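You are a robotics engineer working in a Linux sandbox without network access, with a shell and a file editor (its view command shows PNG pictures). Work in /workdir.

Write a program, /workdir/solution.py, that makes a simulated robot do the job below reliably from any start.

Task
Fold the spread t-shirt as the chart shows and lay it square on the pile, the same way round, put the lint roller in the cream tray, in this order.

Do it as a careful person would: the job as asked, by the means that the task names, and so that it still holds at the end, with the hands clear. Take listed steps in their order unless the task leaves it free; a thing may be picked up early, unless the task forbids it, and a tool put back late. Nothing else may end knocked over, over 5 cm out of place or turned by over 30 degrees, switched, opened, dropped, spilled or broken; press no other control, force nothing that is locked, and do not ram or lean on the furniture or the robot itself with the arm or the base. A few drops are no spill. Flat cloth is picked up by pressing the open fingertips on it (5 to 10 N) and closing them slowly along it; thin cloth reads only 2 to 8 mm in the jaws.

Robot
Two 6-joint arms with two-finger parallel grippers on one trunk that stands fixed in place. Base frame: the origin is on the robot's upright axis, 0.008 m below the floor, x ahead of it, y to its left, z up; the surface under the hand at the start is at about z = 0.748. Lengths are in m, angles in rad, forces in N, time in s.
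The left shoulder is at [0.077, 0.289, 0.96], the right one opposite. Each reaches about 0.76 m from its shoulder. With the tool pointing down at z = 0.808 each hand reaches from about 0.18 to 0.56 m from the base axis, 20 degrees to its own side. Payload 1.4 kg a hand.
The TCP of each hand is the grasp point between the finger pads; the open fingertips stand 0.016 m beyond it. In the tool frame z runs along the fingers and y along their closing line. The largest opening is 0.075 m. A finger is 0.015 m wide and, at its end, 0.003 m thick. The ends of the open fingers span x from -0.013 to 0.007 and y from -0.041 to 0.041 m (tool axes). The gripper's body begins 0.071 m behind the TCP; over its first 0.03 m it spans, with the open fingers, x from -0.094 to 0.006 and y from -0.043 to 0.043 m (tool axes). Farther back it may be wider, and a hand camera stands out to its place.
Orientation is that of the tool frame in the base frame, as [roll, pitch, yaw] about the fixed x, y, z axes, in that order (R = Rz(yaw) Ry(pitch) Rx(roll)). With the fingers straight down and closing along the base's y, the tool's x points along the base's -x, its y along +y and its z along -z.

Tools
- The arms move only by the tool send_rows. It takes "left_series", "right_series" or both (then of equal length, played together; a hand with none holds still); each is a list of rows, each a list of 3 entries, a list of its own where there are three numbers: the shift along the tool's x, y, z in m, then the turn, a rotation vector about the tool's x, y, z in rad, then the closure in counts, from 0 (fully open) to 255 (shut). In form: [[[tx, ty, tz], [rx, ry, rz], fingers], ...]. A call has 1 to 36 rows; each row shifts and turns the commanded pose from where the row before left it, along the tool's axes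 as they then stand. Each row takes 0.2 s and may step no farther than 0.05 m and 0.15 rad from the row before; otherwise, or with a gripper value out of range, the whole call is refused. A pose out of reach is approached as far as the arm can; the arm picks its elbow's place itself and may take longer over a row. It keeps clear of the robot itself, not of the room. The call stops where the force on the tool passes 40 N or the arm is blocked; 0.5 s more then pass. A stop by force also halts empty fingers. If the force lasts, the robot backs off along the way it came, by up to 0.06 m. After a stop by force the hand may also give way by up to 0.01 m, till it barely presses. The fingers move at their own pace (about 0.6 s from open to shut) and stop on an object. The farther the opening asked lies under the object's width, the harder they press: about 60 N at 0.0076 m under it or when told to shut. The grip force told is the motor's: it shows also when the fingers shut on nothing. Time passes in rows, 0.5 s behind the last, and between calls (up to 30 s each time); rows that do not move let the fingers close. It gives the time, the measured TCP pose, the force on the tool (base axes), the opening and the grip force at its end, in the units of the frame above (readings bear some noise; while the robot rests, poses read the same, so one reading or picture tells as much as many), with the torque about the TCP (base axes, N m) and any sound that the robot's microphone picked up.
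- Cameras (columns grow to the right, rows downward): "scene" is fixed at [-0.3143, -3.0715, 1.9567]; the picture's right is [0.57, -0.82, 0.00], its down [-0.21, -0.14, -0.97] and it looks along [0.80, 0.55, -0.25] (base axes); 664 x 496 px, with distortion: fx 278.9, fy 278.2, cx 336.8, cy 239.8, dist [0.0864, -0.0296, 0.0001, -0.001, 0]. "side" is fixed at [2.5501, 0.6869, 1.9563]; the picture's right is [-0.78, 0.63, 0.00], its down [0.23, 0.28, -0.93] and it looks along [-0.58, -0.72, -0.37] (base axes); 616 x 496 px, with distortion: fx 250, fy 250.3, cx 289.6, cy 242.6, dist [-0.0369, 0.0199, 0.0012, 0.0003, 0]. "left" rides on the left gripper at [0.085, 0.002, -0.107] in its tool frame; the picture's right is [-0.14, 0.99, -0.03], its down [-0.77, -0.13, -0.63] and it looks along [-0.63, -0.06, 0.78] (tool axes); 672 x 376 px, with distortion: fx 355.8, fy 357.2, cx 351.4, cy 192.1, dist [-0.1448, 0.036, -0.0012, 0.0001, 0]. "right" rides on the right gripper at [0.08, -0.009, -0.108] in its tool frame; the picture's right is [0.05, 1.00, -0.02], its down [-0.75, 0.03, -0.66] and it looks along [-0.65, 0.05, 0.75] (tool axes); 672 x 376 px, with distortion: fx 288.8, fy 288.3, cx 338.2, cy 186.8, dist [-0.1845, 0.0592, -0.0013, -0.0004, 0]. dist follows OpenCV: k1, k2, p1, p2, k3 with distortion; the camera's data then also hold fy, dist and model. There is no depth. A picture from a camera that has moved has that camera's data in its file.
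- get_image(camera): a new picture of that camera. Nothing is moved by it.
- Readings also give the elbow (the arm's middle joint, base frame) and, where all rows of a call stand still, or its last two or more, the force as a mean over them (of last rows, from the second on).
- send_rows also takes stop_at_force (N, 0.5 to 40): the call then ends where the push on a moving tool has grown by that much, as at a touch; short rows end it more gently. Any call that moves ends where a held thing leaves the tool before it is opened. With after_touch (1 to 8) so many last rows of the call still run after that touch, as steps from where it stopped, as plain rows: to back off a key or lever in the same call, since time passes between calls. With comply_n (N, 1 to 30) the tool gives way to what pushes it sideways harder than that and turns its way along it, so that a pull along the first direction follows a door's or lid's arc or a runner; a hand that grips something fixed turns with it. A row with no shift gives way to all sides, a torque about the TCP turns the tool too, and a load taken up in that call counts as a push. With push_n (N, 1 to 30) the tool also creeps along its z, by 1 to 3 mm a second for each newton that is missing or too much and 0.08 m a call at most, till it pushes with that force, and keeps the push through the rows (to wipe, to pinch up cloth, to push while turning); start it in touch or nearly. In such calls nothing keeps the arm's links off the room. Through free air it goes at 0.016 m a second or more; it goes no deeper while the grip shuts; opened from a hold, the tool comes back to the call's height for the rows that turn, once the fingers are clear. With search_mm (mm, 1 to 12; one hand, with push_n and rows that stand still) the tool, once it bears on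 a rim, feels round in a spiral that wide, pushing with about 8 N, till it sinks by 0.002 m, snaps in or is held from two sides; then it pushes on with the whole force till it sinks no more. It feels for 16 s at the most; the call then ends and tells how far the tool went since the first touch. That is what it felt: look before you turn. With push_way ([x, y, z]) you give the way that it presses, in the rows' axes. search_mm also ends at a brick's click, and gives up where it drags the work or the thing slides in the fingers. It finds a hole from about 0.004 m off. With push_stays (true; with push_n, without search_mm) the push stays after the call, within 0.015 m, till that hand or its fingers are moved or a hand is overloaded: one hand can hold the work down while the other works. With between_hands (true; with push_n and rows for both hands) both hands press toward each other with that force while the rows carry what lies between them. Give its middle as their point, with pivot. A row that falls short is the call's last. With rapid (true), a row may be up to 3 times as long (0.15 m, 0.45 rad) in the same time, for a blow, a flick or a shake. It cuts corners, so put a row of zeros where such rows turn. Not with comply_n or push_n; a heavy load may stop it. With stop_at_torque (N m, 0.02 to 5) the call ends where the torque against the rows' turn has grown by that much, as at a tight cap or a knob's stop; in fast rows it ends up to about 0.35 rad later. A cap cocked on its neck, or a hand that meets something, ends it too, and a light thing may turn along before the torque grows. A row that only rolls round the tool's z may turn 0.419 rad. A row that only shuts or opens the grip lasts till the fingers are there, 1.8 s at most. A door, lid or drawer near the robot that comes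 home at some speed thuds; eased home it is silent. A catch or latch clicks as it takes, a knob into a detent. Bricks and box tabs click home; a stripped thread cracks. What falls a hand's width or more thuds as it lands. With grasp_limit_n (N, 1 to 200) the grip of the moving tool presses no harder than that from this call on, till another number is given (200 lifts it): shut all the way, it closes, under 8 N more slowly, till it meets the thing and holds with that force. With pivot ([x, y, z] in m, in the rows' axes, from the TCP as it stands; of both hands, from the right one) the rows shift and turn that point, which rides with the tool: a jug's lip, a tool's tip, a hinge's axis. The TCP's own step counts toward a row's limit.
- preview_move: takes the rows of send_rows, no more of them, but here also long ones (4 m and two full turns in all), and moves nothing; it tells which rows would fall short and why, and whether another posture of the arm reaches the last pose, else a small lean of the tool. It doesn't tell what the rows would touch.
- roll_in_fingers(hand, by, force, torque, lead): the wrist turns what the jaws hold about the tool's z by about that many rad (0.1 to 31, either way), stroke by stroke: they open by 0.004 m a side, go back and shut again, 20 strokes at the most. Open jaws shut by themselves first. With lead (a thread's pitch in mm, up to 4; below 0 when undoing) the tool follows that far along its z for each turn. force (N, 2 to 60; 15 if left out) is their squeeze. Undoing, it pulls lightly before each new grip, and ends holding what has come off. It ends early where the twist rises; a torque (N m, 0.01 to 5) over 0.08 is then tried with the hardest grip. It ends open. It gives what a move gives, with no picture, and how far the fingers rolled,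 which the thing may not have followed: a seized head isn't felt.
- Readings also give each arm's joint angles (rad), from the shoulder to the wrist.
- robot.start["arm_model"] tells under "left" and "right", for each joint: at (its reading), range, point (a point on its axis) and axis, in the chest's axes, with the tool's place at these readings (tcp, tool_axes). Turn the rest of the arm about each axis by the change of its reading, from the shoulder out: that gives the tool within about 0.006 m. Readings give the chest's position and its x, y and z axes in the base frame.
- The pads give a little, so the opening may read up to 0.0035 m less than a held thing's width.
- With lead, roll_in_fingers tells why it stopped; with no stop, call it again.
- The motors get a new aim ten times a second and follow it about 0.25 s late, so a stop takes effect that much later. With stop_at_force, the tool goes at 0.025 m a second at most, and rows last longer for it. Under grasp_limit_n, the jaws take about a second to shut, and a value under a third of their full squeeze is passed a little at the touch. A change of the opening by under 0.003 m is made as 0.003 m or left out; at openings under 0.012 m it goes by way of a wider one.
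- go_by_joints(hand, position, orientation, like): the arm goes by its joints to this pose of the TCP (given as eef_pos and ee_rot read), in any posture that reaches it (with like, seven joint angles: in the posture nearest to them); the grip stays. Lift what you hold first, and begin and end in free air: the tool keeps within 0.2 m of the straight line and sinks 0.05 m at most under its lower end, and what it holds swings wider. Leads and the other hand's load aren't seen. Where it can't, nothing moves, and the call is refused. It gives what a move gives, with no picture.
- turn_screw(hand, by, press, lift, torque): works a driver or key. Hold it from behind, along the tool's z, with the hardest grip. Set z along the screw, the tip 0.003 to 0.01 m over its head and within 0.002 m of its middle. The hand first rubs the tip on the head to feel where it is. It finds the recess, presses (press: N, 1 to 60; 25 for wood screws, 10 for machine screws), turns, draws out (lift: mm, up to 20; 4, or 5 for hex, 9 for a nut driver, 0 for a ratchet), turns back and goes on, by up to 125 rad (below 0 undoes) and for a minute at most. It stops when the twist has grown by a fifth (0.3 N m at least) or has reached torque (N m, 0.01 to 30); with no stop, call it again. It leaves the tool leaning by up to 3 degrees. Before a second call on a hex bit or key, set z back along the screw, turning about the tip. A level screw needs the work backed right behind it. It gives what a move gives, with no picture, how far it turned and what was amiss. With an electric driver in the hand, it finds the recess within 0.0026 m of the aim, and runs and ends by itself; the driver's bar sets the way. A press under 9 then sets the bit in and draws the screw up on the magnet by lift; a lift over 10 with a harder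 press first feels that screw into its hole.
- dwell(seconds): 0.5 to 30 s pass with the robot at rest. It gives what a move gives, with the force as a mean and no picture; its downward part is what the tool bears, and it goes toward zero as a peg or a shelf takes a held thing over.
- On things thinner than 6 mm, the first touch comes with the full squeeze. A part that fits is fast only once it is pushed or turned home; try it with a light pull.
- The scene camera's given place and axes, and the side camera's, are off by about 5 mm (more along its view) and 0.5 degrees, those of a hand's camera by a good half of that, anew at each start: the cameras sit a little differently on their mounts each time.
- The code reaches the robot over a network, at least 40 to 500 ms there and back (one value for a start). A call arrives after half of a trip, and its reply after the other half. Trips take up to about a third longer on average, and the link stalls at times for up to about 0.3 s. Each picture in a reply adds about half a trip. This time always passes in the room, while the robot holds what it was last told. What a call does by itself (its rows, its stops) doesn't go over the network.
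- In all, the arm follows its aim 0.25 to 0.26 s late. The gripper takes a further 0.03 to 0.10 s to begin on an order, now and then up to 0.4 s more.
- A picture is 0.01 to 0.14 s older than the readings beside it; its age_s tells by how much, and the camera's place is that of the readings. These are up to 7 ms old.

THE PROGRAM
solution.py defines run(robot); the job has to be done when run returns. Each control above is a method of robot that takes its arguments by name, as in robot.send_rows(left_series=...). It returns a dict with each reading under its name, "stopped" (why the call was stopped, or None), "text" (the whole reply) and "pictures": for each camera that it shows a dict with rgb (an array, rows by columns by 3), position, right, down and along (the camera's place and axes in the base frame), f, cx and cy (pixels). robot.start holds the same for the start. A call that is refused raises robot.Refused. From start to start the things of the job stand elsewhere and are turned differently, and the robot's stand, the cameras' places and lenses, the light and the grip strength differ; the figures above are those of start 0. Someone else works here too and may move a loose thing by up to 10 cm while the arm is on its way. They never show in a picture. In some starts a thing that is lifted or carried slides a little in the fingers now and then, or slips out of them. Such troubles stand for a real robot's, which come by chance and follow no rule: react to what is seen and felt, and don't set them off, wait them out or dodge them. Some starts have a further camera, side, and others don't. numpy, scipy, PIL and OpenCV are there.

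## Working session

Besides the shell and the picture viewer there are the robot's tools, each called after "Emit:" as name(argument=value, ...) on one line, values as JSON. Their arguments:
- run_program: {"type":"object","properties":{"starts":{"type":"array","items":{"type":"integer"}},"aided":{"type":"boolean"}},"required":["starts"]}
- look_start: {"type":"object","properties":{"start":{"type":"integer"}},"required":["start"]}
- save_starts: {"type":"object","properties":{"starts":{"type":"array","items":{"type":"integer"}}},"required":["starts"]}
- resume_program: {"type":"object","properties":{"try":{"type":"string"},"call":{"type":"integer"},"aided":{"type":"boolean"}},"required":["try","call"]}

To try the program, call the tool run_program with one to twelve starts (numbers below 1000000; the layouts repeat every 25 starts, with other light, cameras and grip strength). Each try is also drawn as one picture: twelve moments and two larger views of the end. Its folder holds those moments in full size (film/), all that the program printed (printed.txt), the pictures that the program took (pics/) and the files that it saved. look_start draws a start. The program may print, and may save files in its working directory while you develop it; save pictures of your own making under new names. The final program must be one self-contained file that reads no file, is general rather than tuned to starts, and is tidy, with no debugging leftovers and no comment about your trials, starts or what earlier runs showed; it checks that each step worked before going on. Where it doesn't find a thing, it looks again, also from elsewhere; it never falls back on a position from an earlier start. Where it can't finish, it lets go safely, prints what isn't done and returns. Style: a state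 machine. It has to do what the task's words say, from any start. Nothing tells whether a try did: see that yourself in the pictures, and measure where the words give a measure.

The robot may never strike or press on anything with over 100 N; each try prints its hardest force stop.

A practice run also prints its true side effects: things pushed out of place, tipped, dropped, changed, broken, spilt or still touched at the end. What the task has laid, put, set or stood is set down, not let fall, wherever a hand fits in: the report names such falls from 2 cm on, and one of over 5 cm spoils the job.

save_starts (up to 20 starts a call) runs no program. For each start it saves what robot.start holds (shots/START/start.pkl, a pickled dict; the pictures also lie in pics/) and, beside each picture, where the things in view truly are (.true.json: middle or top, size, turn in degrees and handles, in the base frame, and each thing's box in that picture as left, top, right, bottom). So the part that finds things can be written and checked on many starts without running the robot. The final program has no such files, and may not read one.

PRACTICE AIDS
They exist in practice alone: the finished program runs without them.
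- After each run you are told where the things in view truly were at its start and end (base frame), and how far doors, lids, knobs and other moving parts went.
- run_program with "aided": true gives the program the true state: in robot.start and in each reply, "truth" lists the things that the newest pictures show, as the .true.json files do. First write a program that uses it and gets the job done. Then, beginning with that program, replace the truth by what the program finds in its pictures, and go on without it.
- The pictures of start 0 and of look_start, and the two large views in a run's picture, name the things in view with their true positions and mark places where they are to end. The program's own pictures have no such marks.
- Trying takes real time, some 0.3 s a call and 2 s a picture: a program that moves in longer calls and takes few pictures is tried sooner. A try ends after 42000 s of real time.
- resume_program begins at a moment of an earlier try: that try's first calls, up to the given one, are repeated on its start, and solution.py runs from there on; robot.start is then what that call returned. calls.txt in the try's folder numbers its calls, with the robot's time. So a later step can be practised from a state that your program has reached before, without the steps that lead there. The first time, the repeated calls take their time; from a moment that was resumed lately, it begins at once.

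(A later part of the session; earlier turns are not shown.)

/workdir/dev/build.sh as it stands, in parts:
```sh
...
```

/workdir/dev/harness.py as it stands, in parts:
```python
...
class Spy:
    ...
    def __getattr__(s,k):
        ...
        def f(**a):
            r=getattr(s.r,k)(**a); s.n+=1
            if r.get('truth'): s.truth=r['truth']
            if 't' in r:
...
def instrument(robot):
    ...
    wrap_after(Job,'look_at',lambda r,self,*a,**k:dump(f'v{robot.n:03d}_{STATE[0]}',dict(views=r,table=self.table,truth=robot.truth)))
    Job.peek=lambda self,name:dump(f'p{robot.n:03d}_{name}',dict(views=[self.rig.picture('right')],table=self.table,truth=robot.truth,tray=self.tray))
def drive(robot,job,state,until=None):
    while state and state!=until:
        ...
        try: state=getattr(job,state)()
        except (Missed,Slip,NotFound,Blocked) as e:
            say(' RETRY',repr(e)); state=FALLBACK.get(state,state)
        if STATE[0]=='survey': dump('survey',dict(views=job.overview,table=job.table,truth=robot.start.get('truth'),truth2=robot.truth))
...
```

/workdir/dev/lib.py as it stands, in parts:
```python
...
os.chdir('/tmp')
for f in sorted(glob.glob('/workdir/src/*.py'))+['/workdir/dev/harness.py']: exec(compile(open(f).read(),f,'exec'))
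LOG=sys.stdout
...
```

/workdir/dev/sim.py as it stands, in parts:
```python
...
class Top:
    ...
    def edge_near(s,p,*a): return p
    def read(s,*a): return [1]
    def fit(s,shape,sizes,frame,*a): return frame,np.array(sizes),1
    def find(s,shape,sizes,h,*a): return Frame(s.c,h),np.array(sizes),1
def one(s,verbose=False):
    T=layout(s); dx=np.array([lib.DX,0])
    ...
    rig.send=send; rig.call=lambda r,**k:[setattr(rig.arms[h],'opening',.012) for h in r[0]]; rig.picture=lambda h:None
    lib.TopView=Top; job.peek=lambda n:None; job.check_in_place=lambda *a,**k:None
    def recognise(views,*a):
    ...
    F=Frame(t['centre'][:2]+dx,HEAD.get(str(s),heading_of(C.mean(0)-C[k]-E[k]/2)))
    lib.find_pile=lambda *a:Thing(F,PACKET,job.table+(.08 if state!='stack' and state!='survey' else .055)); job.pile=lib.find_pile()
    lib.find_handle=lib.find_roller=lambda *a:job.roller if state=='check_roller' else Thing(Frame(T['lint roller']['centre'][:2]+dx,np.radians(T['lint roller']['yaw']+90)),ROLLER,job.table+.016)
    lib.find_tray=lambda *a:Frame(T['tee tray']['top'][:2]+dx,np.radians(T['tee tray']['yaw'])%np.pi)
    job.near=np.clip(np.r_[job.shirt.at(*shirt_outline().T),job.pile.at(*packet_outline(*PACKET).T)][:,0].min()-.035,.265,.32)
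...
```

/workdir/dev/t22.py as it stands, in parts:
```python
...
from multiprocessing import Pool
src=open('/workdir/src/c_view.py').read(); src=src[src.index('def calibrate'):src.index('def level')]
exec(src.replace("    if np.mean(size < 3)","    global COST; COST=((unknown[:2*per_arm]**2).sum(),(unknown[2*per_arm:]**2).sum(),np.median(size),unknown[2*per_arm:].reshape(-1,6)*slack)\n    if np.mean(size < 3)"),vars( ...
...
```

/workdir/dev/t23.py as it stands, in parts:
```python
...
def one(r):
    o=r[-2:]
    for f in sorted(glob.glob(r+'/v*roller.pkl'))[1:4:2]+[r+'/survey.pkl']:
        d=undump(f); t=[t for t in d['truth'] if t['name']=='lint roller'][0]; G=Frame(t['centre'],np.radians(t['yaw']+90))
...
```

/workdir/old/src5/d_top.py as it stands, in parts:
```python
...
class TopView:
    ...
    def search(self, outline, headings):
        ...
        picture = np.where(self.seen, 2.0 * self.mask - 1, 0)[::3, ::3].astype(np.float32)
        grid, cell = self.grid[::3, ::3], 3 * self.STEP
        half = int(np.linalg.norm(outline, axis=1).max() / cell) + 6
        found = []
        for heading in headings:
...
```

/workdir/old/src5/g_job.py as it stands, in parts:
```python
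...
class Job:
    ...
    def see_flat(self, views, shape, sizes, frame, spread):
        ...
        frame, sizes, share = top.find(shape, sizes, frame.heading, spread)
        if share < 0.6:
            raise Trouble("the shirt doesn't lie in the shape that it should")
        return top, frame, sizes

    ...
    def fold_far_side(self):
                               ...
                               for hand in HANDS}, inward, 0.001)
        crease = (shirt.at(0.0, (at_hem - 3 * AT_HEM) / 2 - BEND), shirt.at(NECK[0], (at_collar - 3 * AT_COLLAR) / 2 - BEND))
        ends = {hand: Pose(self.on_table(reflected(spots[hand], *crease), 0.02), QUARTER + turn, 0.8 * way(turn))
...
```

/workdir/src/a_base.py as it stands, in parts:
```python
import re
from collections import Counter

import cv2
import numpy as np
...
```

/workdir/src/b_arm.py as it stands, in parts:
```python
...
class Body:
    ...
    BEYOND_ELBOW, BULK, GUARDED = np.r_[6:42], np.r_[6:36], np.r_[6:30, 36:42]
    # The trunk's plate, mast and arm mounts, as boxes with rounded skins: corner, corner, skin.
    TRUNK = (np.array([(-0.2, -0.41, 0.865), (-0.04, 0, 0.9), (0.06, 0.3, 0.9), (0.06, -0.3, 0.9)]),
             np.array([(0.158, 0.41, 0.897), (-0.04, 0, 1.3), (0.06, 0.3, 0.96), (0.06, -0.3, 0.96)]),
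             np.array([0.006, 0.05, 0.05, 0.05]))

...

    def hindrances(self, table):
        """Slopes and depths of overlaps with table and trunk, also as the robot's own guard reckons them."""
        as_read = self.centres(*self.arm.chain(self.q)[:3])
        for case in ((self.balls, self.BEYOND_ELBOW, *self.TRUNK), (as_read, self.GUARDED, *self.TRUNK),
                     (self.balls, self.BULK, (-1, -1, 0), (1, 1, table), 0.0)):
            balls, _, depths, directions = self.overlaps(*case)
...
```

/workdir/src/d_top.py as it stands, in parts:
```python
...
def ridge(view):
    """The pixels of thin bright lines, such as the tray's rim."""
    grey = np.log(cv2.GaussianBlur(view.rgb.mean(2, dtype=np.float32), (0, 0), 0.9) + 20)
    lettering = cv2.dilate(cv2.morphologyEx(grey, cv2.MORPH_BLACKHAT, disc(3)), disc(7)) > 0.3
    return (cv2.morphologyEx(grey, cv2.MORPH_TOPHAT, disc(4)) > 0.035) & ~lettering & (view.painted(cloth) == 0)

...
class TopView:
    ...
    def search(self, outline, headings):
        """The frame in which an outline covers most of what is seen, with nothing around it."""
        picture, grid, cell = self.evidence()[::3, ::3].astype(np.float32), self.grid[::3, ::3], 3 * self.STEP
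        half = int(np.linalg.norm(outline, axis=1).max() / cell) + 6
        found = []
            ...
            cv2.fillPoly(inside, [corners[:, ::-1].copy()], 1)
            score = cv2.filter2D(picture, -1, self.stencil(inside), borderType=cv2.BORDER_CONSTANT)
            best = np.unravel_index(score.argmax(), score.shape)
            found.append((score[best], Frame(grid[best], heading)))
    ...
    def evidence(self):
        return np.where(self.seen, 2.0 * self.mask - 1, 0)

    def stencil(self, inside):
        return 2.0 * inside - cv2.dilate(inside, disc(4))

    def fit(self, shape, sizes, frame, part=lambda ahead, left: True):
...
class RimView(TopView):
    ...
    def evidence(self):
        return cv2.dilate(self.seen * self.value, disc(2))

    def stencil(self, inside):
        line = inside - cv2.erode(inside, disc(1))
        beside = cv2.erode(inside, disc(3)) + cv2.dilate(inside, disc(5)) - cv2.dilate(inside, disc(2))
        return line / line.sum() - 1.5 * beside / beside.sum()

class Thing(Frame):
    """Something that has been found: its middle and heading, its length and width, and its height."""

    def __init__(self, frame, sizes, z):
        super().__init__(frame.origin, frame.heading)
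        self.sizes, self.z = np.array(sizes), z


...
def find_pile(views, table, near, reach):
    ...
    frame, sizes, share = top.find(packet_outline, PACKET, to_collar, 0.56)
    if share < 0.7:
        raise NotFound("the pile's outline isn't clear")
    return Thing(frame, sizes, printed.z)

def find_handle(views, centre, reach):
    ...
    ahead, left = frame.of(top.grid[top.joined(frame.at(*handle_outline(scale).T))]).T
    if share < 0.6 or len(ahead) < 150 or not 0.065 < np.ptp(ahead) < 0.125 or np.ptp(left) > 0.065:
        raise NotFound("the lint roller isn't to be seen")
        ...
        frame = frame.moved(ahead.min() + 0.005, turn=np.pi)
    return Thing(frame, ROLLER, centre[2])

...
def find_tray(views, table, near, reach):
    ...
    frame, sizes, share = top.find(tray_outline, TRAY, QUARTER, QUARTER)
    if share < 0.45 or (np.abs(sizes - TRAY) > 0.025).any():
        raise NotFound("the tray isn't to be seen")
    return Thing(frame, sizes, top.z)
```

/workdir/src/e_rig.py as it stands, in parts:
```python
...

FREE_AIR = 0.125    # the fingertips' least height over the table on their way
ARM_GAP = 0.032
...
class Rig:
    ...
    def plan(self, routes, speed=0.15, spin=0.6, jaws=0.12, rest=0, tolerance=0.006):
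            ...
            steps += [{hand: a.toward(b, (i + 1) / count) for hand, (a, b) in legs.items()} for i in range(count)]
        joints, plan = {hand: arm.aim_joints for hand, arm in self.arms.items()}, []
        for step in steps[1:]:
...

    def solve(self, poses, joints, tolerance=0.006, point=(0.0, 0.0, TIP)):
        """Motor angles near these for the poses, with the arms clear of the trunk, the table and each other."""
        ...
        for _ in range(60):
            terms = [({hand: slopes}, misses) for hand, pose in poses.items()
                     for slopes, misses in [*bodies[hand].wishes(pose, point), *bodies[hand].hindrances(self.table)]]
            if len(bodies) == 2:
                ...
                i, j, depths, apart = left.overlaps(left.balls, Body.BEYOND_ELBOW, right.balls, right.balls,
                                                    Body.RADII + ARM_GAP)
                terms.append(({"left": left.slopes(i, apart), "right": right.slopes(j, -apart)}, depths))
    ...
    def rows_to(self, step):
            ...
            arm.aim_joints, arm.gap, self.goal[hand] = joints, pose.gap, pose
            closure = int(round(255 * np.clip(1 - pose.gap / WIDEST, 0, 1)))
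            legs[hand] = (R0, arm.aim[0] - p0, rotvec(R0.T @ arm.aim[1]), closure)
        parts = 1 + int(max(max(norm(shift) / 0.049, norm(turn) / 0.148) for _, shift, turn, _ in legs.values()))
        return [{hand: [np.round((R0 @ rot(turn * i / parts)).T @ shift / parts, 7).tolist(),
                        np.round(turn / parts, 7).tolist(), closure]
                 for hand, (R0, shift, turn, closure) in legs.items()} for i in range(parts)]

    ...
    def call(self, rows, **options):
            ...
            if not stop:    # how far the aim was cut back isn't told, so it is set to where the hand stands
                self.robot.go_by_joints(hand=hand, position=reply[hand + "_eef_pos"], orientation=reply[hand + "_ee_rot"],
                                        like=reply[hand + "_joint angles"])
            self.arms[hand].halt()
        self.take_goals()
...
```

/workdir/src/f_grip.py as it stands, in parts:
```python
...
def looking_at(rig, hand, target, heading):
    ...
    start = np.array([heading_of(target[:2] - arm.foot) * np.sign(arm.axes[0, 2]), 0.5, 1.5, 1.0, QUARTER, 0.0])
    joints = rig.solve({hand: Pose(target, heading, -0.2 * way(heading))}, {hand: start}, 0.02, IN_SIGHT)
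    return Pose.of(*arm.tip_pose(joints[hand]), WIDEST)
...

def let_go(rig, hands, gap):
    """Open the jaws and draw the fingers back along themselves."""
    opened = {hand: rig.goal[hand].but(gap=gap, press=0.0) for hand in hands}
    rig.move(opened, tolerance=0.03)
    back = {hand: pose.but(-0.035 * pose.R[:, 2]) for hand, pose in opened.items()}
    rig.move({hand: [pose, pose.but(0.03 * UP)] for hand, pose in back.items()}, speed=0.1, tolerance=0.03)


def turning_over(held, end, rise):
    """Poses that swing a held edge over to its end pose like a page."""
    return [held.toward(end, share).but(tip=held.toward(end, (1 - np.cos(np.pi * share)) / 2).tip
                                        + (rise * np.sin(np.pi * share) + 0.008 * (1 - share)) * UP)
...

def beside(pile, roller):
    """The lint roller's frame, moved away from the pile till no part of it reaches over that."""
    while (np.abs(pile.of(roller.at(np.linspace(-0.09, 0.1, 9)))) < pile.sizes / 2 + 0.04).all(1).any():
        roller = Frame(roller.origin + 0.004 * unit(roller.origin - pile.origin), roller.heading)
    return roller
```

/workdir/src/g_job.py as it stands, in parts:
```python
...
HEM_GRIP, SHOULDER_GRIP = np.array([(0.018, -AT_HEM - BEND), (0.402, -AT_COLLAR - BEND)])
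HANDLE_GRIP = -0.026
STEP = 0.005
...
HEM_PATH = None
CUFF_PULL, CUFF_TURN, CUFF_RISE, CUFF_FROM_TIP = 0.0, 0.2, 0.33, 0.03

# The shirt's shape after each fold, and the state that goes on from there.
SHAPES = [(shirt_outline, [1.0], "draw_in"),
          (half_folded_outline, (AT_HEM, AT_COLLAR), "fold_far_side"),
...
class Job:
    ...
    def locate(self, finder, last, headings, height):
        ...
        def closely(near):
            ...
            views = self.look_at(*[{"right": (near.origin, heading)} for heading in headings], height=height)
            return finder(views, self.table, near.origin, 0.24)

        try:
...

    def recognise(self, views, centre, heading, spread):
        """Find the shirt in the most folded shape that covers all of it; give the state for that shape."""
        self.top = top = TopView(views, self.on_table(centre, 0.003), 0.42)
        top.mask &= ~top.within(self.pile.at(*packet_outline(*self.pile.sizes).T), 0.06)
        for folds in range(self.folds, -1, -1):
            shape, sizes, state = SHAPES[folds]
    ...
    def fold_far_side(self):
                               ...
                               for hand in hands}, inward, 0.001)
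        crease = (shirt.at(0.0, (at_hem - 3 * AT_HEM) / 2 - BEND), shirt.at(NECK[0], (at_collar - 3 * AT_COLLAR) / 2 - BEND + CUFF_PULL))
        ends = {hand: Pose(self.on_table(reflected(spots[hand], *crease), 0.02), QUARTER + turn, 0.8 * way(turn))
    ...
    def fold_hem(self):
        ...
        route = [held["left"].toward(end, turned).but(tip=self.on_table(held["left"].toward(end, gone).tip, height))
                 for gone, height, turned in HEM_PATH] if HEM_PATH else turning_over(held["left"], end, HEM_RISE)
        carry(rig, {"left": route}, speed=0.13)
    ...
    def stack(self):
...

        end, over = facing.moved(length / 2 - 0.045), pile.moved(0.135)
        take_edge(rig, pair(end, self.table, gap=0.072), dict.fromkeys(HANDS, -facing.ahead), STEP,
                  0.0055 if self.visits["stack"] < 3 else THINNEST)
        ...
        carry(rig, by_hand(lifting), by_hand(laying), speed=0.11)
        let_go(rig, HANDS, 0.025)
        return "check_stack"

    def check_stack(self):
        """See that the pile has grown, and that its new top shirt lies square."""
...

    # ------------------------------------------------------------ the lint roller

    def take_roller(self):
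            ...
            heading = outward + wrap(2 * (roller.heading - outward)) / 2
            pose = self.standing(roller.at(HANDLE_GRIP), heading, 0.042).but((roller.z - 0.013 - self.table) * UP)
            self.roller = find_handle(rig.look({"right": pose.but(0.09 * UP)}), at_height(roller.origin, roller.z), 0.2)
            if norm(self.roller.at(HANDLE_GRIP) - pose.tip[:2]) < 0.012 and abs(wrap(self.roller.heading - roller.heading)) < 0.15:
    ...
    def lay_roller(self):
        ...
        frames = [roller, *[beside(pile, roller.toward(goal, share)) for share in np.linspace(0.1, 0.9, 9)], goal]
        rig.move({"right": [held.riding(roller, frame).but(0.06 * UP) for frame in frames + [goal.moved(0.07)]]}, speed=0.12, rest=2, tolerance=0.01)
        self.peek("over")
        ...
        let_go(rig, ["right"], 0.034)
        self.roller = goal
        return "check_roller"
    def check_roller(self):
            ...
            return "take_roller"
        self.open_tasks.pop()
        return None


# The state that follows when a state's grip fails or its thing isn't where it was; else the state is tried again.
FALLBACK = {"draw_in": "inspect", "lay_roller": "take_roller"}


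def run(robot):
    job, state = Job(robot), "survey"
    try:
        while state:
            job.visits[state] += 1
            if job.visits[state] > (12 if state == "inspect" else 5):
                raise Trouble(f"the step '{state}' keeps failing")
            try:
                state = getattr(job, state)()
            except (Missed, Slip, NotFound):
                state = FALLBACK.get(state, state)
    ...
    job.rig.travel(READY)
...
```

View /tmp/a.png

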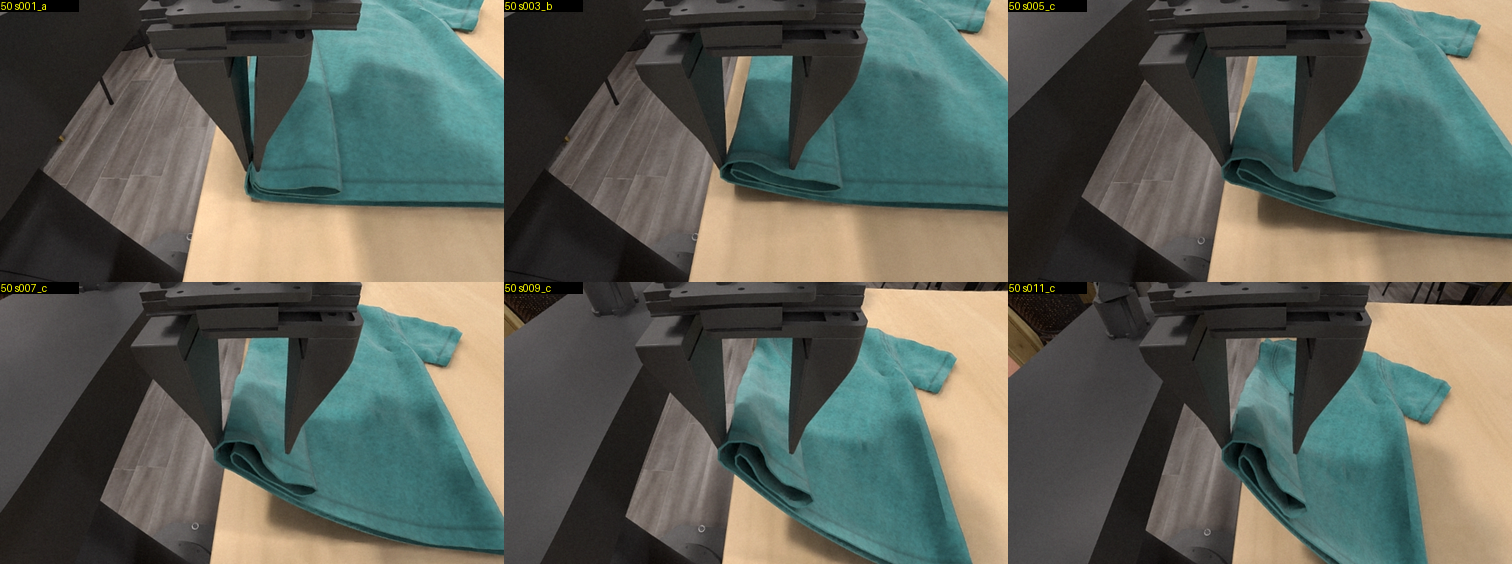

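```bash
cd /workdir && cat > dev/e19.py <<'E'
def main(robot):
    robot=Spy(robot); rig=Rig(robot)
    def pics(n):
        snap(robot,'right',n); say(n); brief(robot)
    def go(rows,**k): robot.send_rows(left_series=rows,right_series=rows,**k)
    def r(z=0,g=119,x=0,y=0,t=(0,0,0)): return [[x,y,z],list(t),g]
    go([r(0,187),r()]); go([r(-.015)]*2); pics('up')
    go([r(0,0)]); pics('wide')
    go([r(0,119)]); go([r(-.03),r(.03),r(-.03),r(.03)],rapid=True); pics('shake')
    go([r(t=(0,0,.4)),r(t=(0,0,-.4)),r(t=(0,0,-.4)),r(t=(0,0,.4))]); pics('twist')
    robot.dwell(seconds=5); pics('dwell')
    go([r(0,255)]); go([r()]); pics('snap')
    go([r(-.015)]*2); pics('up')
E
dev/build.sh dev/e19.py
```

```text
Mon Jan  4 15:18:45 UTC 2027
```

Emit:
resume_program(try="028_start50", call=42, aided=true)

```text
start 50: the program ran to its end; ended at 110 s after 17 calls; force stops 0; side effects: none; picture: runs/031_start50/film.png
truly, at the start (base frame, m): teal t-shirt middle [0.588, 0.255, 0.75], its own corners (two of the hem, then the upper outer ends) [[0.364, 0.431, 0.749], [0.35, 0.098, 0.75], [0.693, -0.001, 0.75], [0.713, 0.503, 0.75]], the middle of its top edge [0.791, 0.247, 0.749], 100% lying open; lint roller middle [0.413, -0.414, 0.768], turned -117.0 degrees; tee tray top [0.588, -0.28, 0.752], turned -91.0 degrees; folded teal t-shirt middle [0.389, -0.241, 0.797]; folded teal t-shirt middle [0.384, -0.238, 0.777]; folded teal t-shirt middle [0.388, -0.246, 0.757]; cream tray middle [0.588, -0.28, 0.763], turned -91.0 degrees
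truly, at the end (base frame, m): teal t-shirt middle [0.383, 0.234, 0.753], its own corners (two of the hem, then the upper outer ends) [[0.479, -0.015, 0.75], [0.31, 0.016, 0.762], [0.424, 0.355, 0.758], [0.611, 0.312, 0.754]], the middle of its top edge [0.382, 0.435, 0.749], 78% lying open; lint roller middle [0.413, -0.414, 0.768], turned -117.0 degrees; tee tray top [0.588, -0.28, 0.752], turned -91.0 degrees; folded teal t-shirt middle [0.384, -0.238, 0.777]; folded teal t-shirt middle [0.389, -0.241, 0.797]; folded teal t-shirt middle [0.388, -0.246, 0.757]
```

```bash
cd /workdir && cat runs/031_start50/log.txt | cut -c1-170
```

```text
up
[[0.503, -0.003, 0.749], [0.33, 0.021, 0.781], [0.426, 0.364, 0.758], [0.616, 0.332, 0.754]] [0.379, 0.44, 0.749] 0.78 0.806
wide
[[0.479, -0.015, 0.75], [0.309, 0.017, 0.774], [0.424, 0.356, 0.758], [0.611, 0.312, 0.754]] [0.382, 0.435, 0.749] 0.77 0.806
shake
[[0.479, -0.015, 0.75], [0.311, 0.017, 0.764], [0.424, 0.356, 0.758], [0.611, 0.312, 0.754]] [0.382, 0.435, 0.749] 0.76 0.811
twist
[[0.479, -0.015, 0.75], [0.31, 0.016, 0.762], [0.424, 0.355, 0.758], [0.611, 0.312, 0.754]] [0.382, 0.435, 0.749] 0.78 0.772
dwell
[[0.479, -0.015, 0.75], [0.31, 0.016, 0.762], [0.424, 0.355, 0.758], [0.611, 0.312, 0.754]] [0.382, 0.435, 0.749] 0.78 0.772
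snap
[[0.479, -0.015, 0.75], [0.31, 0.016, 0.762], [0.424, 0.355, 0.758], [0.611, 0.312, 0.754]] [0.382, 0.435, 0.749] 0.78 0.772
up
[[0.479, -0.015, 0.75], [0.31, 0.016, 0.762], [0.424, 0.355, 0.758], [0.611, 0.312, 0.754]] [0.382, 0.435, 0.749] 0.78 0.772
```

```bash
cd /workdir && cat > dev/e19.py <<'E'
def main(robot):
    robot=Spy(robot); rig=Rig(robot)
    def pics(n):
        snap(robot,'right',n); say(n); brief(robot)
    def go(rows,**k): robot.send_rows(left_series=rows,right_series=rows,**k)
    def r(z=0,g=153,x=0,y=0,t=(0,0,0)): return [[x,y,z],list(t),g]
    go([r(0,200),r()]); go([r(-.015)]*2); pics('up')
    robot.dwell(seconds=5); pics('dwell')
    for a in (.12,.2,.3):
        go([r(t=(0,0,s*a)) for s in (1,1,-1,-1)]); pics('twist+')
        go([r(t=(0,0,-s*a)) for s in (1,1,-1,-1)]); pics('twist-')
    go([r(-.015)]*2); pics('up')
E
dev/build.sh dev/e19.py
```

```text
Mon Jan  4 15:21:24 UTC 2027
```

Emit:
resume_program(try="028_start50", call=42, aided=true)

```text
start 50: the program ran to its end; ended at 113 s after 19 calls; force stops 0; side effects: none; picture: runs/032_start50/film.png
truly, at the start (base frame, m): teal t-shirt middle [0.588, 0.255, 0.75], its own corners (two of the hem, then the upper outer ends) [[0.364, 0.431, 0.749], [0.35, 0.098, 0.75], [0.693, -0.001, 0.75], [0.713, 0.503, 0.75]], the middle of its top edge [0.791, 0.247, 0.749], 100% lying open; lint roller middle [0.413, -0.414, 0.768], turned -117.0 degrees; tee tray top [0.588, -0.28, 0.752], turned -91.0 degrees; folded teal t-shirt middle [0.389, -0.241, 0.797]; folded teal t-shirt middle [0.384, -0.238, 0.777]; folded teal t-shirt middle [0.388, -0.246, 0.757]; cream tray middle [0.588, -0.28, 0.763], turned -91.0 degrees
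truly, at the end (base frame, m): teal t-shirt middle [0.393, 0.24, 0.753], its own corners (two of the hem, then the upper outer ends) [[0.504, -0.002, 0.749], [0.335, 0.019, 0.759], [0.426, 0.365, 0.758], [0.616, 0.333, 0.754]], the middle of its top edge [0.379, 0.44, 0.749], 78% lying open; lint roller middle [0.413, -0.414, 0.768], turned -117.0 degrees; tee tray top [0.588, -0.28, 0.752], turned -91.0 degrees; folded teal t-shirt middle [0.384, -0.238, 0.777]; folded teal t-shirt middle [0.389, -0.241, 0.797]; folded teal t-shirt middle [0.388, -0.246, 0.757]
```

```bash
cd /workdir && cat runs/032_start50/log.txt | cut -c1-170 | paste - -
```

```text
up	[[0.508, 0.0, 0.749], [0.336, 0.021, 0.781], [0.427, 0.366, 0.758], [0.617, 0.337, 0.754]] [0.378, 0.44, 0.749] 0.76 0.805
dwell	[[0.508, 0.0, 0.749], [0.336, 0.021, 0.782], [0.427, 0.366, 0.758], [0.617, 0.337, 0.754]] [0.378, 0.44, 0.749] 0.76 0.806
twist+	[[0.504, -0.002, 0.75], [0.333, 0.019, 0.775], [0.426, 0.365, 0.758], [0.616, 0.333, 0.754]] [0.378, 0.44, 0.749] 0.77 0.805
twist-	[[0.504, -0.002, 0.749], [0.335, 0.019, 0.759], [0.426, 0.365, 0.758], [0.616, 0.333, 0.754]] [0.379, 0.44, 0.749] 0.78 0.772
twist+	[[0.504, -0.002, 0.749], [0.335, 0.019, 0.759], [0.426, 0.365, 0.758], [0.616, 0.333, 0.754]] [0.379, 0.44, 0.749] 0.78 0.772
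twist-	[[0.504, -0.002, 0.749], [0.335, 0.019, 0.759], [0.426, 0.365, 0.758], [0.616, 0.333, 0.754]] [0.379, 0.44, 0.749] 0.78 0.772
twist+	[[0.504, -0.002, 0.749], [0.335, 0.019, 0.759], [0.426, 0.365, 0.758], [0.616, 0.333, 0.754]] [0.379, 0.44, 0.749] 0.78 0.772
twist-	[[0.504, -0.002, 0.749], [0.335, 0.019, 0.759], [0.426, 0.365, 0.758], [0.616, 0.333, 0.754]] [0.379, 0.44, 0.749] 0.78 0.772
up	[[0.504, -0.002, 0.749], [0.335, 0.019, 0.759], [0.426, 0.365, 0.758], [0.616, 0.333, 0.754]] [0.379, 0.44, 0.749] 0.78 0.772
```

```bash
cd /workdir/dev && cat > t28.py <<'E'
from lib import *
import lib
def variants():
    def mk(name,gray,th):
        def f(view):
            grey = np.log(cv2.GaussianBlur(gray(view.rgb.astype(np.float32)), (0, 0), 0.9) + 20)
            lettering = cv2.dilate(cv2.morphologyEx(grey, cv2.MORPH_BLACKHAT, disc(3)), disc(7)) > 0.3
            return (cv2.morphologyEx(grey, cv2.MORPH_TOPHAT, disc(4)) > th) & ~lettering & (view.painted(cloth) == 0)
        f.__name__=name; return f
    return [mk('mean',lambda r:r.mean(2),.035),mk('min',lambda r:r.min(2),.035),mk('min25',lambda r:r.min(2),.025),mk('mean25',lambda r:r.mean(2),.025)]
def one(r):
    out=[]
    f=sorted(glob.glob(r+'/v*_take_roller.pkl'))
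    S=undump(r+'/survey.pkl') if os.path.exists(r+'/survey.pkl') else None
    if not f or not S: return ''
    d=undump(f[0]); T=[o for o in d['truth']+S['truth'] if o['name']=='tee tray'][0]['top']
    for V,near,reach in ((S['views'],(.46,-.34),.36),(d['views'],T,.24)):
        for v in variants():
            top=RimView(V,at_height(near,d['table']+.031),reach,v,.3); F,s,q=top.find(tray_outline,TRAY,QUARTER,QUARTER)
            out.append(f"{q:.2f}{'' if norm(F.origin-T[:2])<.025 else '!'}")
        out.append('|')
    return r[-11:]+' '+' '.join(out)
from multiprocessing import Pool
print(*Pool(2).map(one,sorted(glob.glob('/workdir/runs/02[78]_*'))),sep='\n')
P=[undump(f) for f in sorted(glob.glob('/workdir/runs/028_*/p*over.pkl'))[:6]]
sheet([cv2.resize(d['views'][0].rgb[::-1,::-1],None,fx=.7,fy=.7) for d in P],3)
E
python3 t28.py
```

```text
027_start25 0.78 0.81 0.89 0.87 | 1.00 1.00 1.00 1.00 |
027_start26 0.68 0.82 0.85 0.76 | 0.99 1.00 1.00 1.00 |
027_start27 0.81 0.81 0.85 0.84 | 1.00 1.00 1.00 1.00 |
027_start29 0.87 0.87 0.89 0.92 | 0.99 0.98 1.00 1.00 |
027_start33 0.90 0.90 0.92 0.91 | 1.00 1.00 1.00 1.00 |
027_start36 0.70 0.72 0.72 0.71 | 1.00 1.00 1.00 1.00 |
027_start39 0.94 0.93 0.95 0.94 | 1.00 1.00 1.00 1.00 |
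027_start41 0.68 0.72 0.80 0.72 | 0.99 1.00 1.00 0.99 |
027_start42 0.65 0.64 0.74 0.69 | 0.99 0.98 0.98 0.99 |
027_start43 0.73 0.73 0.81 0.77 | 1.00 1.00 1.00 1.00 |
027_start46 1.00 1.00 1.00 1.00 | 1.00 1.00 1.00 1.00 |
027_start48 0.88 0.93 0.98 0.93 | 1.00 1.00 1.00 1.00 |
028_start50 0.79 0.81 0.87 0.86 | 0.97 0.99 1.00 0.97 |
028_start51 0.69 0.77 0.82 0.71 | 0.54 0.76 0.82 0.61 |

028_start54 0.92 0.89 0.93 0.94 | 1.00 0.91 0.96 1.00 |
028_start55 0.78 0.75 0.81 0.82 | 0.94 0.95 0.97 0.95 |
028_start57 0.95 0.98 0.99 0.99 | 0.92 0.98 0.98 0.97 |
028_start58 0.71 0.76 0.80 0.74 | 0.73 0.87 0.92 0.79 |

028_start66 0.69 0.71 0.74 0.72 | 0.90 0.92 0.92 0.90 |
028_start70 0.67 0.68 0.74 0.74 | 1.00 1.00 1.00 1.00 |
028_start71 0.99 0.99 0.38! 0.99 | 1.00 1.00 1.00 1.00 |
028_start73 0.98 1.00 1.00 1.00 | 1.00 1.00 1.00 1.00 |
```

View /tmp/a.png

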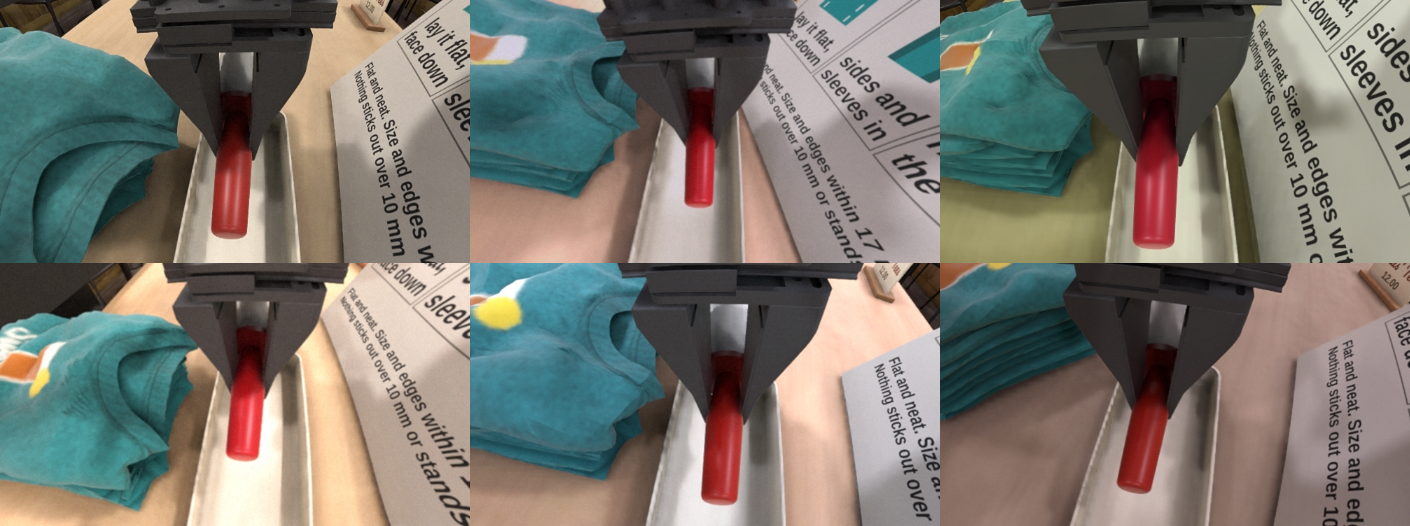

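```bash
cd /workdir && mkdir -p old/src6 && cp src/*.py old/src6/ && cat dev/ed.py; grep -h '!!' runs/0[012]*/log.txt | grep -v 'out of reach' | cut -c1-260 | sed -E 's/call [0-9]+//' | sort | uniq | head -12
```

```text
def sub(p,*pairs):
    s=open(p).read()
    for a,b in zip(pairs[::2],pairs[1::2]):
        assert a in s,a
        s=s.replace(a,b)
    open(p,'w').write(s)
def between(p,a,b,new):
    s=open(p).read(); i=s.index(a); j=s.index(b,i) if b else len(s); open(p,'w').write(s[:i]+new+s[j:])
   !!  ['stopped in row 12 (right hand): the held thing left the tool; the commanded pose is now the measured one'] 
   !!  ['stopped in row 13 (right hand): the held thing left the tool; the commanded pose is now the measured one'] 
   !!  ['stopped in row 14 (right hand): the held thing left the tool; the commanded pose is now the measured one'] 
   !!  ['stopped in row 17 (right hand): the held thing left the tool; the commanded pose is now the measured one'] 
   !!  ['stopped in row 27 (left hand): the held thing left the tool; the commanded pose is now the measured one'] 
   !!  ['stopped in row 5 (left hand): the held thing left the tool; the commanded pose is now the measured one'] {'left_series': 0.0638788, 'right_series': 0.0467603}
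   !!  ['stopped in row 5 (right hand): the held thing left the tool; the commanded pose is now the measured one'] 
   !!  ['stopped in row 6 (left hand): the held thing left the tool; the commanded pose is now the measured one'] {'left_series': 0.0, 'right_series': 0.0}
   !!  ['stops so far: 1, the hardest at 47 N', 'stopped in row 11 (left hand): the force on the tool passed its limit at 47 N (the readings are from after the stop); the commanded pose is now the measured one'] 
   !!  ['stops so far: 1, the hardest at 61 N', "stopped in row 5 (right hand): the force on the tool passed its limit at 61 N (the readings are from after the stop) (hand on the robot's body); the commanded pose is now the measured one"] 
```

```bash
cd /workdir/dev && python3 - <<'E'
from ed import *
S='/workdir/src/'
sub(S+'b_arm.py','''    TRUNK = (np.array([(-0.2, -0.41, 0.865), (-0.04, 0, 0.9), (0.06, 0.3, 0.9), (0.06, -0.3, 0.9)]),
             np.array([(0.158, 0.41, 0.897), (-0.04, 0, 1.3), (0.06, 0.3, 0.96), (0.06, -0.3, 0.96)]),
             np.array([0.006, 0.05, 0.05, 0.05]))''','''    TRUNK = (np.array([(-0.2, -0.42, 0.865), (-0.04, 0, 0.9), (0.06, 0.3, 0.9), (0.06, -0.3, 0.9)]),
             np.array([(0.158, 0.42, 0.897), (-0.04, 0, 1.3), (0.06, 0.3, 0.96), (0.06, -0.3, 0.96)]))
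    SKIN = np.array([0.006, 0.05, 0.065, 0.065])''',
"as boxes with rounded skins: corner, corner, skin.","as boxes from corner to corner with rounded skins.",
"def hindrances(self, table):","def hindrances(self, table, margin):",
'''        for case in ((self.balls, self.BEYOND_ELBOW, *self.TRUNK), (as_read, self.GUARDED, *self.TRUNK),
''','''        for case in ((self.balls, self.BEYOND_ELBOW, *self.TRUNK, self.SKIN),
                     (as_read, self.GUARDED, *self.TRUNK, self.SKIN + margin),
''')
sub(S+'d_top.py','view.rgb.mean(2, dtype=np.float32)','view.rgb.min(2).astype(np.float32)','disc(4)) > 0.035)','disc(4)) > 0.032)',
'''        picture, grid, cell = self.evidence()[::3, ::3].astype(np.float32), self.grid[::3, ::3], 3 * self.STEP
''','''        grid, cell = self.grid[::3, ::3], 3 * self.STEP
        pictures = [picture[::3, ::3].astype(np.float32) for picture in self.evidence()]
''',
'''            score = cv2.filter2D(picture, -1, self.stencil(inside), borderType=cv2.BORDER_CONSTANT)
''','''            score = sum(cv2.filter2D(picture, -1, stencil, borderType=cv2.BORDER_CONSTANT)
                        for picture, stencil in zip(pictures, self.stencils(inside)))
''',
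'''        return np.where(self.seen, 2.0 * self.mask - 1, 0)

    def stencil(self, inside):
        return 2.0 * inside - cv2.dilate(inside, disc(4))
''','''        return self.mask, self.seen & ~self.mask

    def stencils(self, inside):
        """What each kind of evidence counts for, in and around an outline."""
        return 2.0 * inside - cv2.dilate(inside, disc(4)), -1.0 * inside
''',
'''        return cv2.dilate(self.seen * self.value, disc(2))

    def stencil(self, inside):''','''        return [cv2.dilate(self.seen * self.value, disc(2))]

    def stencils(self, inside):''',
"return line / line.sum() - 1.5 * beside / beside.sum()","return [line / line.sum() - 1.5 * beside / beside.sum()]",
'''    """Something that has been found: its middle and heading, its length and width, and its height."""

    def __init__(self, frame, sizes, z):
        super().__init__(frame.origin, frame.heading)
        self.sizes, self.z = np.array(sizes), z
''','''    """Something that has been found: its frame, length and width, height, and the share of its outline that shows."""

    def __init__(self, frame, sizes, z, share):
        super().__init__(frame.origin, frame.heading)
        self.sizes, self.z, self.share = np.array(sizes), z, share
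''',
'''    if share < 0.7:
        raise NotFound("the pile's outline isn't clear")
    return Thing(frame, sizes, printed.z)''','''    if share < 0.6:
        raise NotFound("the pile's outline isn't clear")
    return Thing(frame, sizes, printed.z, share)''',
"Thing(frame, ROLLER, centre[2])","Thing(frame, ROLLER, centre[2], share)",
"if share < 0.45 or","if share < 0.3 or","Thing(frame, sizes, top.z)","Thing(frame, sizes, top.z, share)",
"not 0.065 < np.ptp(ahead)","not 0.05 < np.ptp(ahead)")
between(S+'e_rig.py','        joints, plan = {hand: arm.aim_joints','    def solve(','''        for margin in (0.0, 0.01, 0.02, 0.035):
            joints, plan = {hand: arm.aim_joints for hand, arm in self.arms.items()}, []
            for step in steps[1:]:
                joints = self.solve(step, joints, tolerance + margin, margin)
                plan.append({hand: (pose, joints[hand]) for hand, pose in step.items()})
            if not plan or self.allowed(plan):
                break
        return plan + plan[-1:] * rest

    def allowed(self, plan):
        """Whether the robot's own guard lets the arms come as near to its body and each other as a plan has it."""
        series = {}
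        for hand in plan[0]:
            arm = self.arms[hand]
            aims = [arm.aim] + [arm.chain(step[hand][1])[:2] for step in plan[::-1 - len(plan) // 36][::-1]]
            series[hand + "_series"] = [[(R0.T @ (p - p0)).tolist(), rotvec(R0.T @ R).tolist(), closure(plan[-1][hand][0])]
                                        for (p0, R0), (p, R) in zip(aims, aims[1:])]
        return "would meet" not in self.robot.preview_move(**series)["text"]

''')
sub(S+'e_rig.py',"def solve(self, poses, joints, tolerance=0.006, point=","def solve(self, poses, joints, tolerance, margin=0.0, point=",
"            terms = [({hand: slopes}, misses) for hand, pose in poses.items()\n                     for slopes, misses in [*bodies[hand].wishes(pose, point), *bodies[hand].hindrances(self.table)]]",
"            terms = [({hand: slopes}, misses) for hand, pose in poses.items() for slopes, misses in\n                     [*bodies[hand].wishes(pose, point), *bodies[hand].hindrances(self.table, margin)]]",
"Body.RADII + ARM_GAP)","Body.RADII + ARM_GAP + margin)",
'''            closure = int(round(255 * np.clip(1 - pose.gap / WIDEST, 0, 1)))
            legs[hand] = (R0, arm.aim[0] - p0, rotvec(R0.T @ arm.aim[1]), closure)''','''            legs[hand] = (R0, arm.aim[0] - p0, rotvec(R0.T @ arm.aim[1]), closure(pose))''',
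'''np.round(turn / parts, 7).tolist(), closure]
                 for hand, (R0, shift, turn, closure) in''','''np.round(turn / parts, 7).tolist(), fingers]
                 for hand, (R0, shift, turn, fingers) in''',
'''FREE_AIR = 0.125 ''','''def closure(pose):
    return int(round(255 * np.clip(1 - pose.gap / WIDEST, 0, 1)))


FREE_AIR = 0.125 ''',
'''                self.robot.go_by_joints(hand=hand, position=reply[hand + "_eef_pos"], orientation=reply[hand + "_ee_rot"],
                                        like=reply[hand + "_joint angles"])
''','''                with suppress(self.robot.Refused):
                    self.robot.go_by_joints(hand=hand, position=reply[hand + "_eef_pos"],
                                            orientation=reply[hand + "_ee_rot"], like=reply[hand + "_joint angles"])
''')
sub(S+'a_base.py',"from collections import Counter\n","from collections import Counter\nfrom contextlib import suppress\n")
sub(S+'f_grip.py',"{hand: start}, 0.02, IN_SIGHT)","{hand: start}, 0.02, point=IN_SIGHT)")
between(S+'f_grip.py','def let_go(','def turning_over','''def let_go(rig, hands, gap):
    """Open the jaws, draw the fingers back along themselves, and twist them out of any cloth that has caught on them."""
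    opened = {hand: rig.goal[hand].but(gap=gap, press=0.0, level=0.0) for hand in hands}
    rig.move(opened, tolerance=0.03)
    back = {hand: pose.but(-0.035 * pose.R[:, 2]) for hand, pose in opened.items()}
    rig.move({hand: [pose.but(rise * UP, heading=pose.heading + twist)
                     for rise, twist in ((0.0, 0.0), (0.003, 0.28), (0.006, -0.28), (0.03, 0.0))]
              for hand, pose in back.items()}, speed=0.1, spin=0.75, tolerance=0.03)


''')
sub(S+'f_grip.py',"\n\n\n\ndef beside","\n\n\ndef beside")
G=S+'g_job.py'
between(G,"HANDLE_GRIP = -0.026","\n# The shirt's shape after",'''HANDLE_GRIP = -0.036
# The hem's way to the collar: the share of it that is gone, the height, and the share of the hand's turn.
HEM_PATH = [(0.0, 0.008, 0.0), (0.03, 0.036, 0.15), (0.1, 0.06, 0.35), (0.25, 0.07, 0.6), (0.5, 0.1, 0.8),
            (0.75, 0.12, 0.9), (0.98, 0.11, 1.0), (1.04, 0.06, 1.0), (1.0, 0.03, 1.0)]
''')
sub(G,"CUFF_FROM_TIP","0.02"," + CUFF_PULL))",")) ","(at_collar - 3 * AT_COLLAR) / 2 - BEND)) ","(at_collar - 3 * AT_COLLAR) / 2))","CUFF_TURN","0.3","CUFF_RISE","0.38",
''' if HEM_PATH else turning_over(held["left"], end, HEM_RISE)''',"",
"-facing.ahead), STEP,","-facing.ahead), 0.005,","pile.moved(0.135)","pile.moved(0.121, -0.004)",
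'''        let_go(rig, HANDS, 0.025)
        return "check_stack"
''','''        let_go(rig, HANDS, 0.025)
        return "pat_smooth"
''',
'''            return finder(views, self.table, near.origin, 0.24)
''','''            thing = finder(views, self.table, near.origin, 0.24)
            if thing.share < 0.42:
                raise NotFound("the outline of what was looked for isn't clear")
            return thing
''')
between(G,"    def check_stack","    # ------------------------------------------------------------ the lint",'''    def pat_smooth(self):
        """Pat the shirt down on the pile."""
        rig, pile = self.rig, self.pile
        rig.travel(READY)
        for spot in [(0.055, 0.04), (0.055, -0.04), (-0.005, -0.04), (-0.005, 0.04), (-0.07, 0.04), (-0.07, -0.04)]:
            pose = Pose(at_height(pile.at(*spot), pile.z + 0.005), pile.heading, gap=0.04)
            rig.travel({"right": pose.but(0.05 * UP)})
            rig.move({"right": [pose, pose.but(press=3.0), pose, pose.but(0.05 * UP)]}, speed=0.06, tolerance=0.02)
        return "check_stack"

    def check_stack(self):
        """See that the shirt has left the table, and that it lies square on the pile."""
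        views = self.look_at({"left": (self.shirt.origin, 0.0)})
        if self.loose_cloth(views, self.shirt.origin).mask.sum() * TopView.STEP ** 2 > 0.02:
            return "inspect"
        self.rig.travel(READY)
        before, now = self.pile, self.locate(find_pile, self.pile, (-1.2, 0.0, 1.2), 0.08)
        if np.abs(before.of(now.at(*packet_outline(*now.sizes).T)) - packet_outline(*before.sizes)).max() < 0.025:
            self.open_tasks.pop(0)
        return "take_roller"

''')
sub(G,'''        self.top = top = TopView(views, self.on_table(centre, 0.003), 0.42)
        top.mask &= ~top.within(self.pile.at(*packet_outline(*self.pile.sizes).T), 0.06)
''','''        self.top = top = self.loose_cloth(views, centre)
''','''    def recognise(''','''    def loose_cloth(self, views, centre):
        """The top view of the cloth on the table, without the pile."""
        top = TopView(views, self.on_table(centre, 0.003), 0.42)
        top.mask &= ~top.within(self.pile.at(*packet_outline(*self.pile.sizes).T), 0.06)
        return top

    def recognise(''',
'''.but((roller.z - 0.013 - self.table) * UP)
''','''
            pose = pose.but((roller.z - 0.013 - self.table) * UP, lean=0.3 * way(heading))
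''')
between(G,'''        rig.move({"right": [held.riding(roller, frame)''','''        self.roller = goal''','''        route = [held.riding(roller, frame).but(0.055 * UP) for frame in frames]
        rig.move({"right": route}, speed=0.12, rest=2, tolerance=0.01)
        if rig.arms["right"].opening < 0.009:
            raise Slip("the lint roller has left the fingers")
        rim = RimView([rig.picture("right")], at_height(tray.origin, tray.z), 0.16, ridge)
        if self.visits["lay_roller"] < 3 and rim.confirms(tray.at(*tray_outline(*tray.sizes).T)) < 0.5 * tray.share:
            rig.move({"right": route[::-1]}, speed=0.12, tolerance=0.01)
            raise NotFound("the tray has been moved")
        rig.move({"right": route[-1].but(rig.lag("right") - 0.049 * UP)}, speed=0.05, tolerance=0.01)
        let_go(rig, ["right"], 0.034)
''')
between(G,'''        self.open_tasks.pop()
''',None,'''        self.open_tasks.pop()
        return None

    def put_down(self):
        """Lower whatever the hands still hold onto what lies under it, and let go."""
        rig, pile = self.rig, self.pile
        poses = {hand: rig.goal[hand] for hand, arm in rig.arms.items() if arm.gap == 0 and arm.opening > 0.0005}
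        for hand, pose in poses.items():
            ground = pile.z + 0.01 if (np.abs(pile.of(pose.tip)) < pile.sizes / 2 + 0.02).all() else self.table
            poses[hand] = pose.but(tip=at_height(pose.tip, ground + 0.012), press=0.0)
        if poses:
            with suppress(Trouble):
                rig.move(poses, speed=0.06, tolerance=0.03)
            let_go(rig, poses, 0.04)


# Each state, and the state that follows when it fails.
FALLBACK = {"survey": "survey", "inspect": "inspect", "draw_in": "inspect", "turn_face_down": "inspect",
            "fold_far_side": "inspect", "fold_hem": "inspect", "swing_round": "inspect", "stack": "inspect",
            "pat_smooth": "check_stack", "check_stack": "check_stack",
            "take_roller": "take_roller", "lay_roller": "take_roller", "check_roller": "check_roller"}


def run(robot):
    job, state = Job(robot), "survey"
    while state and job.visits[state] < (12 if state == "inspect" else 5):
        job.visits[state] += 1
        try:
            state = getattr(job, state)()
        except (Trouble, robot.Refused) as problem:
            print(f"{state}: {problem}")
            with suppress(Trouble, robot.Refused):
                job.put_down()
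            state = FALLBACK[state]
    with suppress(Trouble, robot.Refused):
        job.rig.travel(READY)
    for task in job.open_tasks:
        print("Not done:", task)
''')
sub('/workdir/dev/harness.py','''        except (Missed,Slip,NotFound,Blocked) as e:
            say(' RETRY',repr(e)); state=FALLBACK.get(state,state)''','''        except (Trouble,robot.Refused) as e:
            say(' RETRY',repr(e)); job.put_down(); state=FALLBACK[state]''',
"    Job.peek=lambda self,name:dump(f'p{robot.n:03d}_{name}',dict(views=[self.rig.picture('right')],table=self.table,truth=robot.truth,tray=self.tray))\n",
"    wrap_after(TopView,'confirms',lambda r,*a:say(' confirms',round(r,2)))\n    wrap_after(Rig,'allowed',lambda r,*a:r or say(' G'))\n",
"r=getattr(s.r,k)(**a); s.n+=1","r=getattr(s.r,k)(**a); s.n+=1\n            if k=='preview_move': return r")
sub('/workdir/dev/sim.py',"job.peek=lambda n:None; job.check_in_place=lambda *a,**k:None","lib.RimView=Top; rig.allowed=lambda p:True; job.loose_cloth=lambda *a:Top()",
"    def read(s,*a): return [1]\n","    def read(s,*a): return [1]\n    def confirms(s,*a): return 1\n    STEP=.002\n",
"else .055));","else .055),1);","ROLLER,job.table+.016)","ROLLER,job.table+.016,1)","job.roller if state=='check_roller'","Thing(job.roller,ROLLER,0,1) if state=='check_roller'",
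"lambda *a:Frame(T['tee tray']['top'][:2]+dx,np.radians(T['tee tray']['yaw'])%np.pi)","lambda *a:Thing(Frame(T['tee tray']['top'][:2]+dx,np.radians(T['tee tray']['yaw'])%np.pi),TRAY,job.table+.03,1)")
E
grep -n "crease = " ../src/g_job.py; time python3 sim.py; grep -c preview /workdir/runs/029_start0/calls.txt
```

```text
172:        crease = (shirt.at(0.0, (at_hem - 3 * AT_HEM) / 2 - BEND), shirt.at(NECK[0], (at_collar - 3 * AT_COLLAR) / 2))
3
bad
0 near 0.265 pile [ 0.39 -0.24] -27 t 252 jump 0.44 clear -0.012 cpu 4 ok
0 near 0.265 pile [ 0.39 -0.24] -27 t 252 jump 0.44 clear -0.012 cpu 4 ok
7 near 0.265 pile [ 0.32 -0.3 ] 4 t 252 jump 0.44 clear -0.003 cpu 4 ok
16 near 0.278 pile [ 0.44 -0.2 ] 12 t 250 jump 0.45 clear -0.005 cpu 4 ok
400
real	0m52.158s
user	1m39.447s
sys	0m0.152s
```

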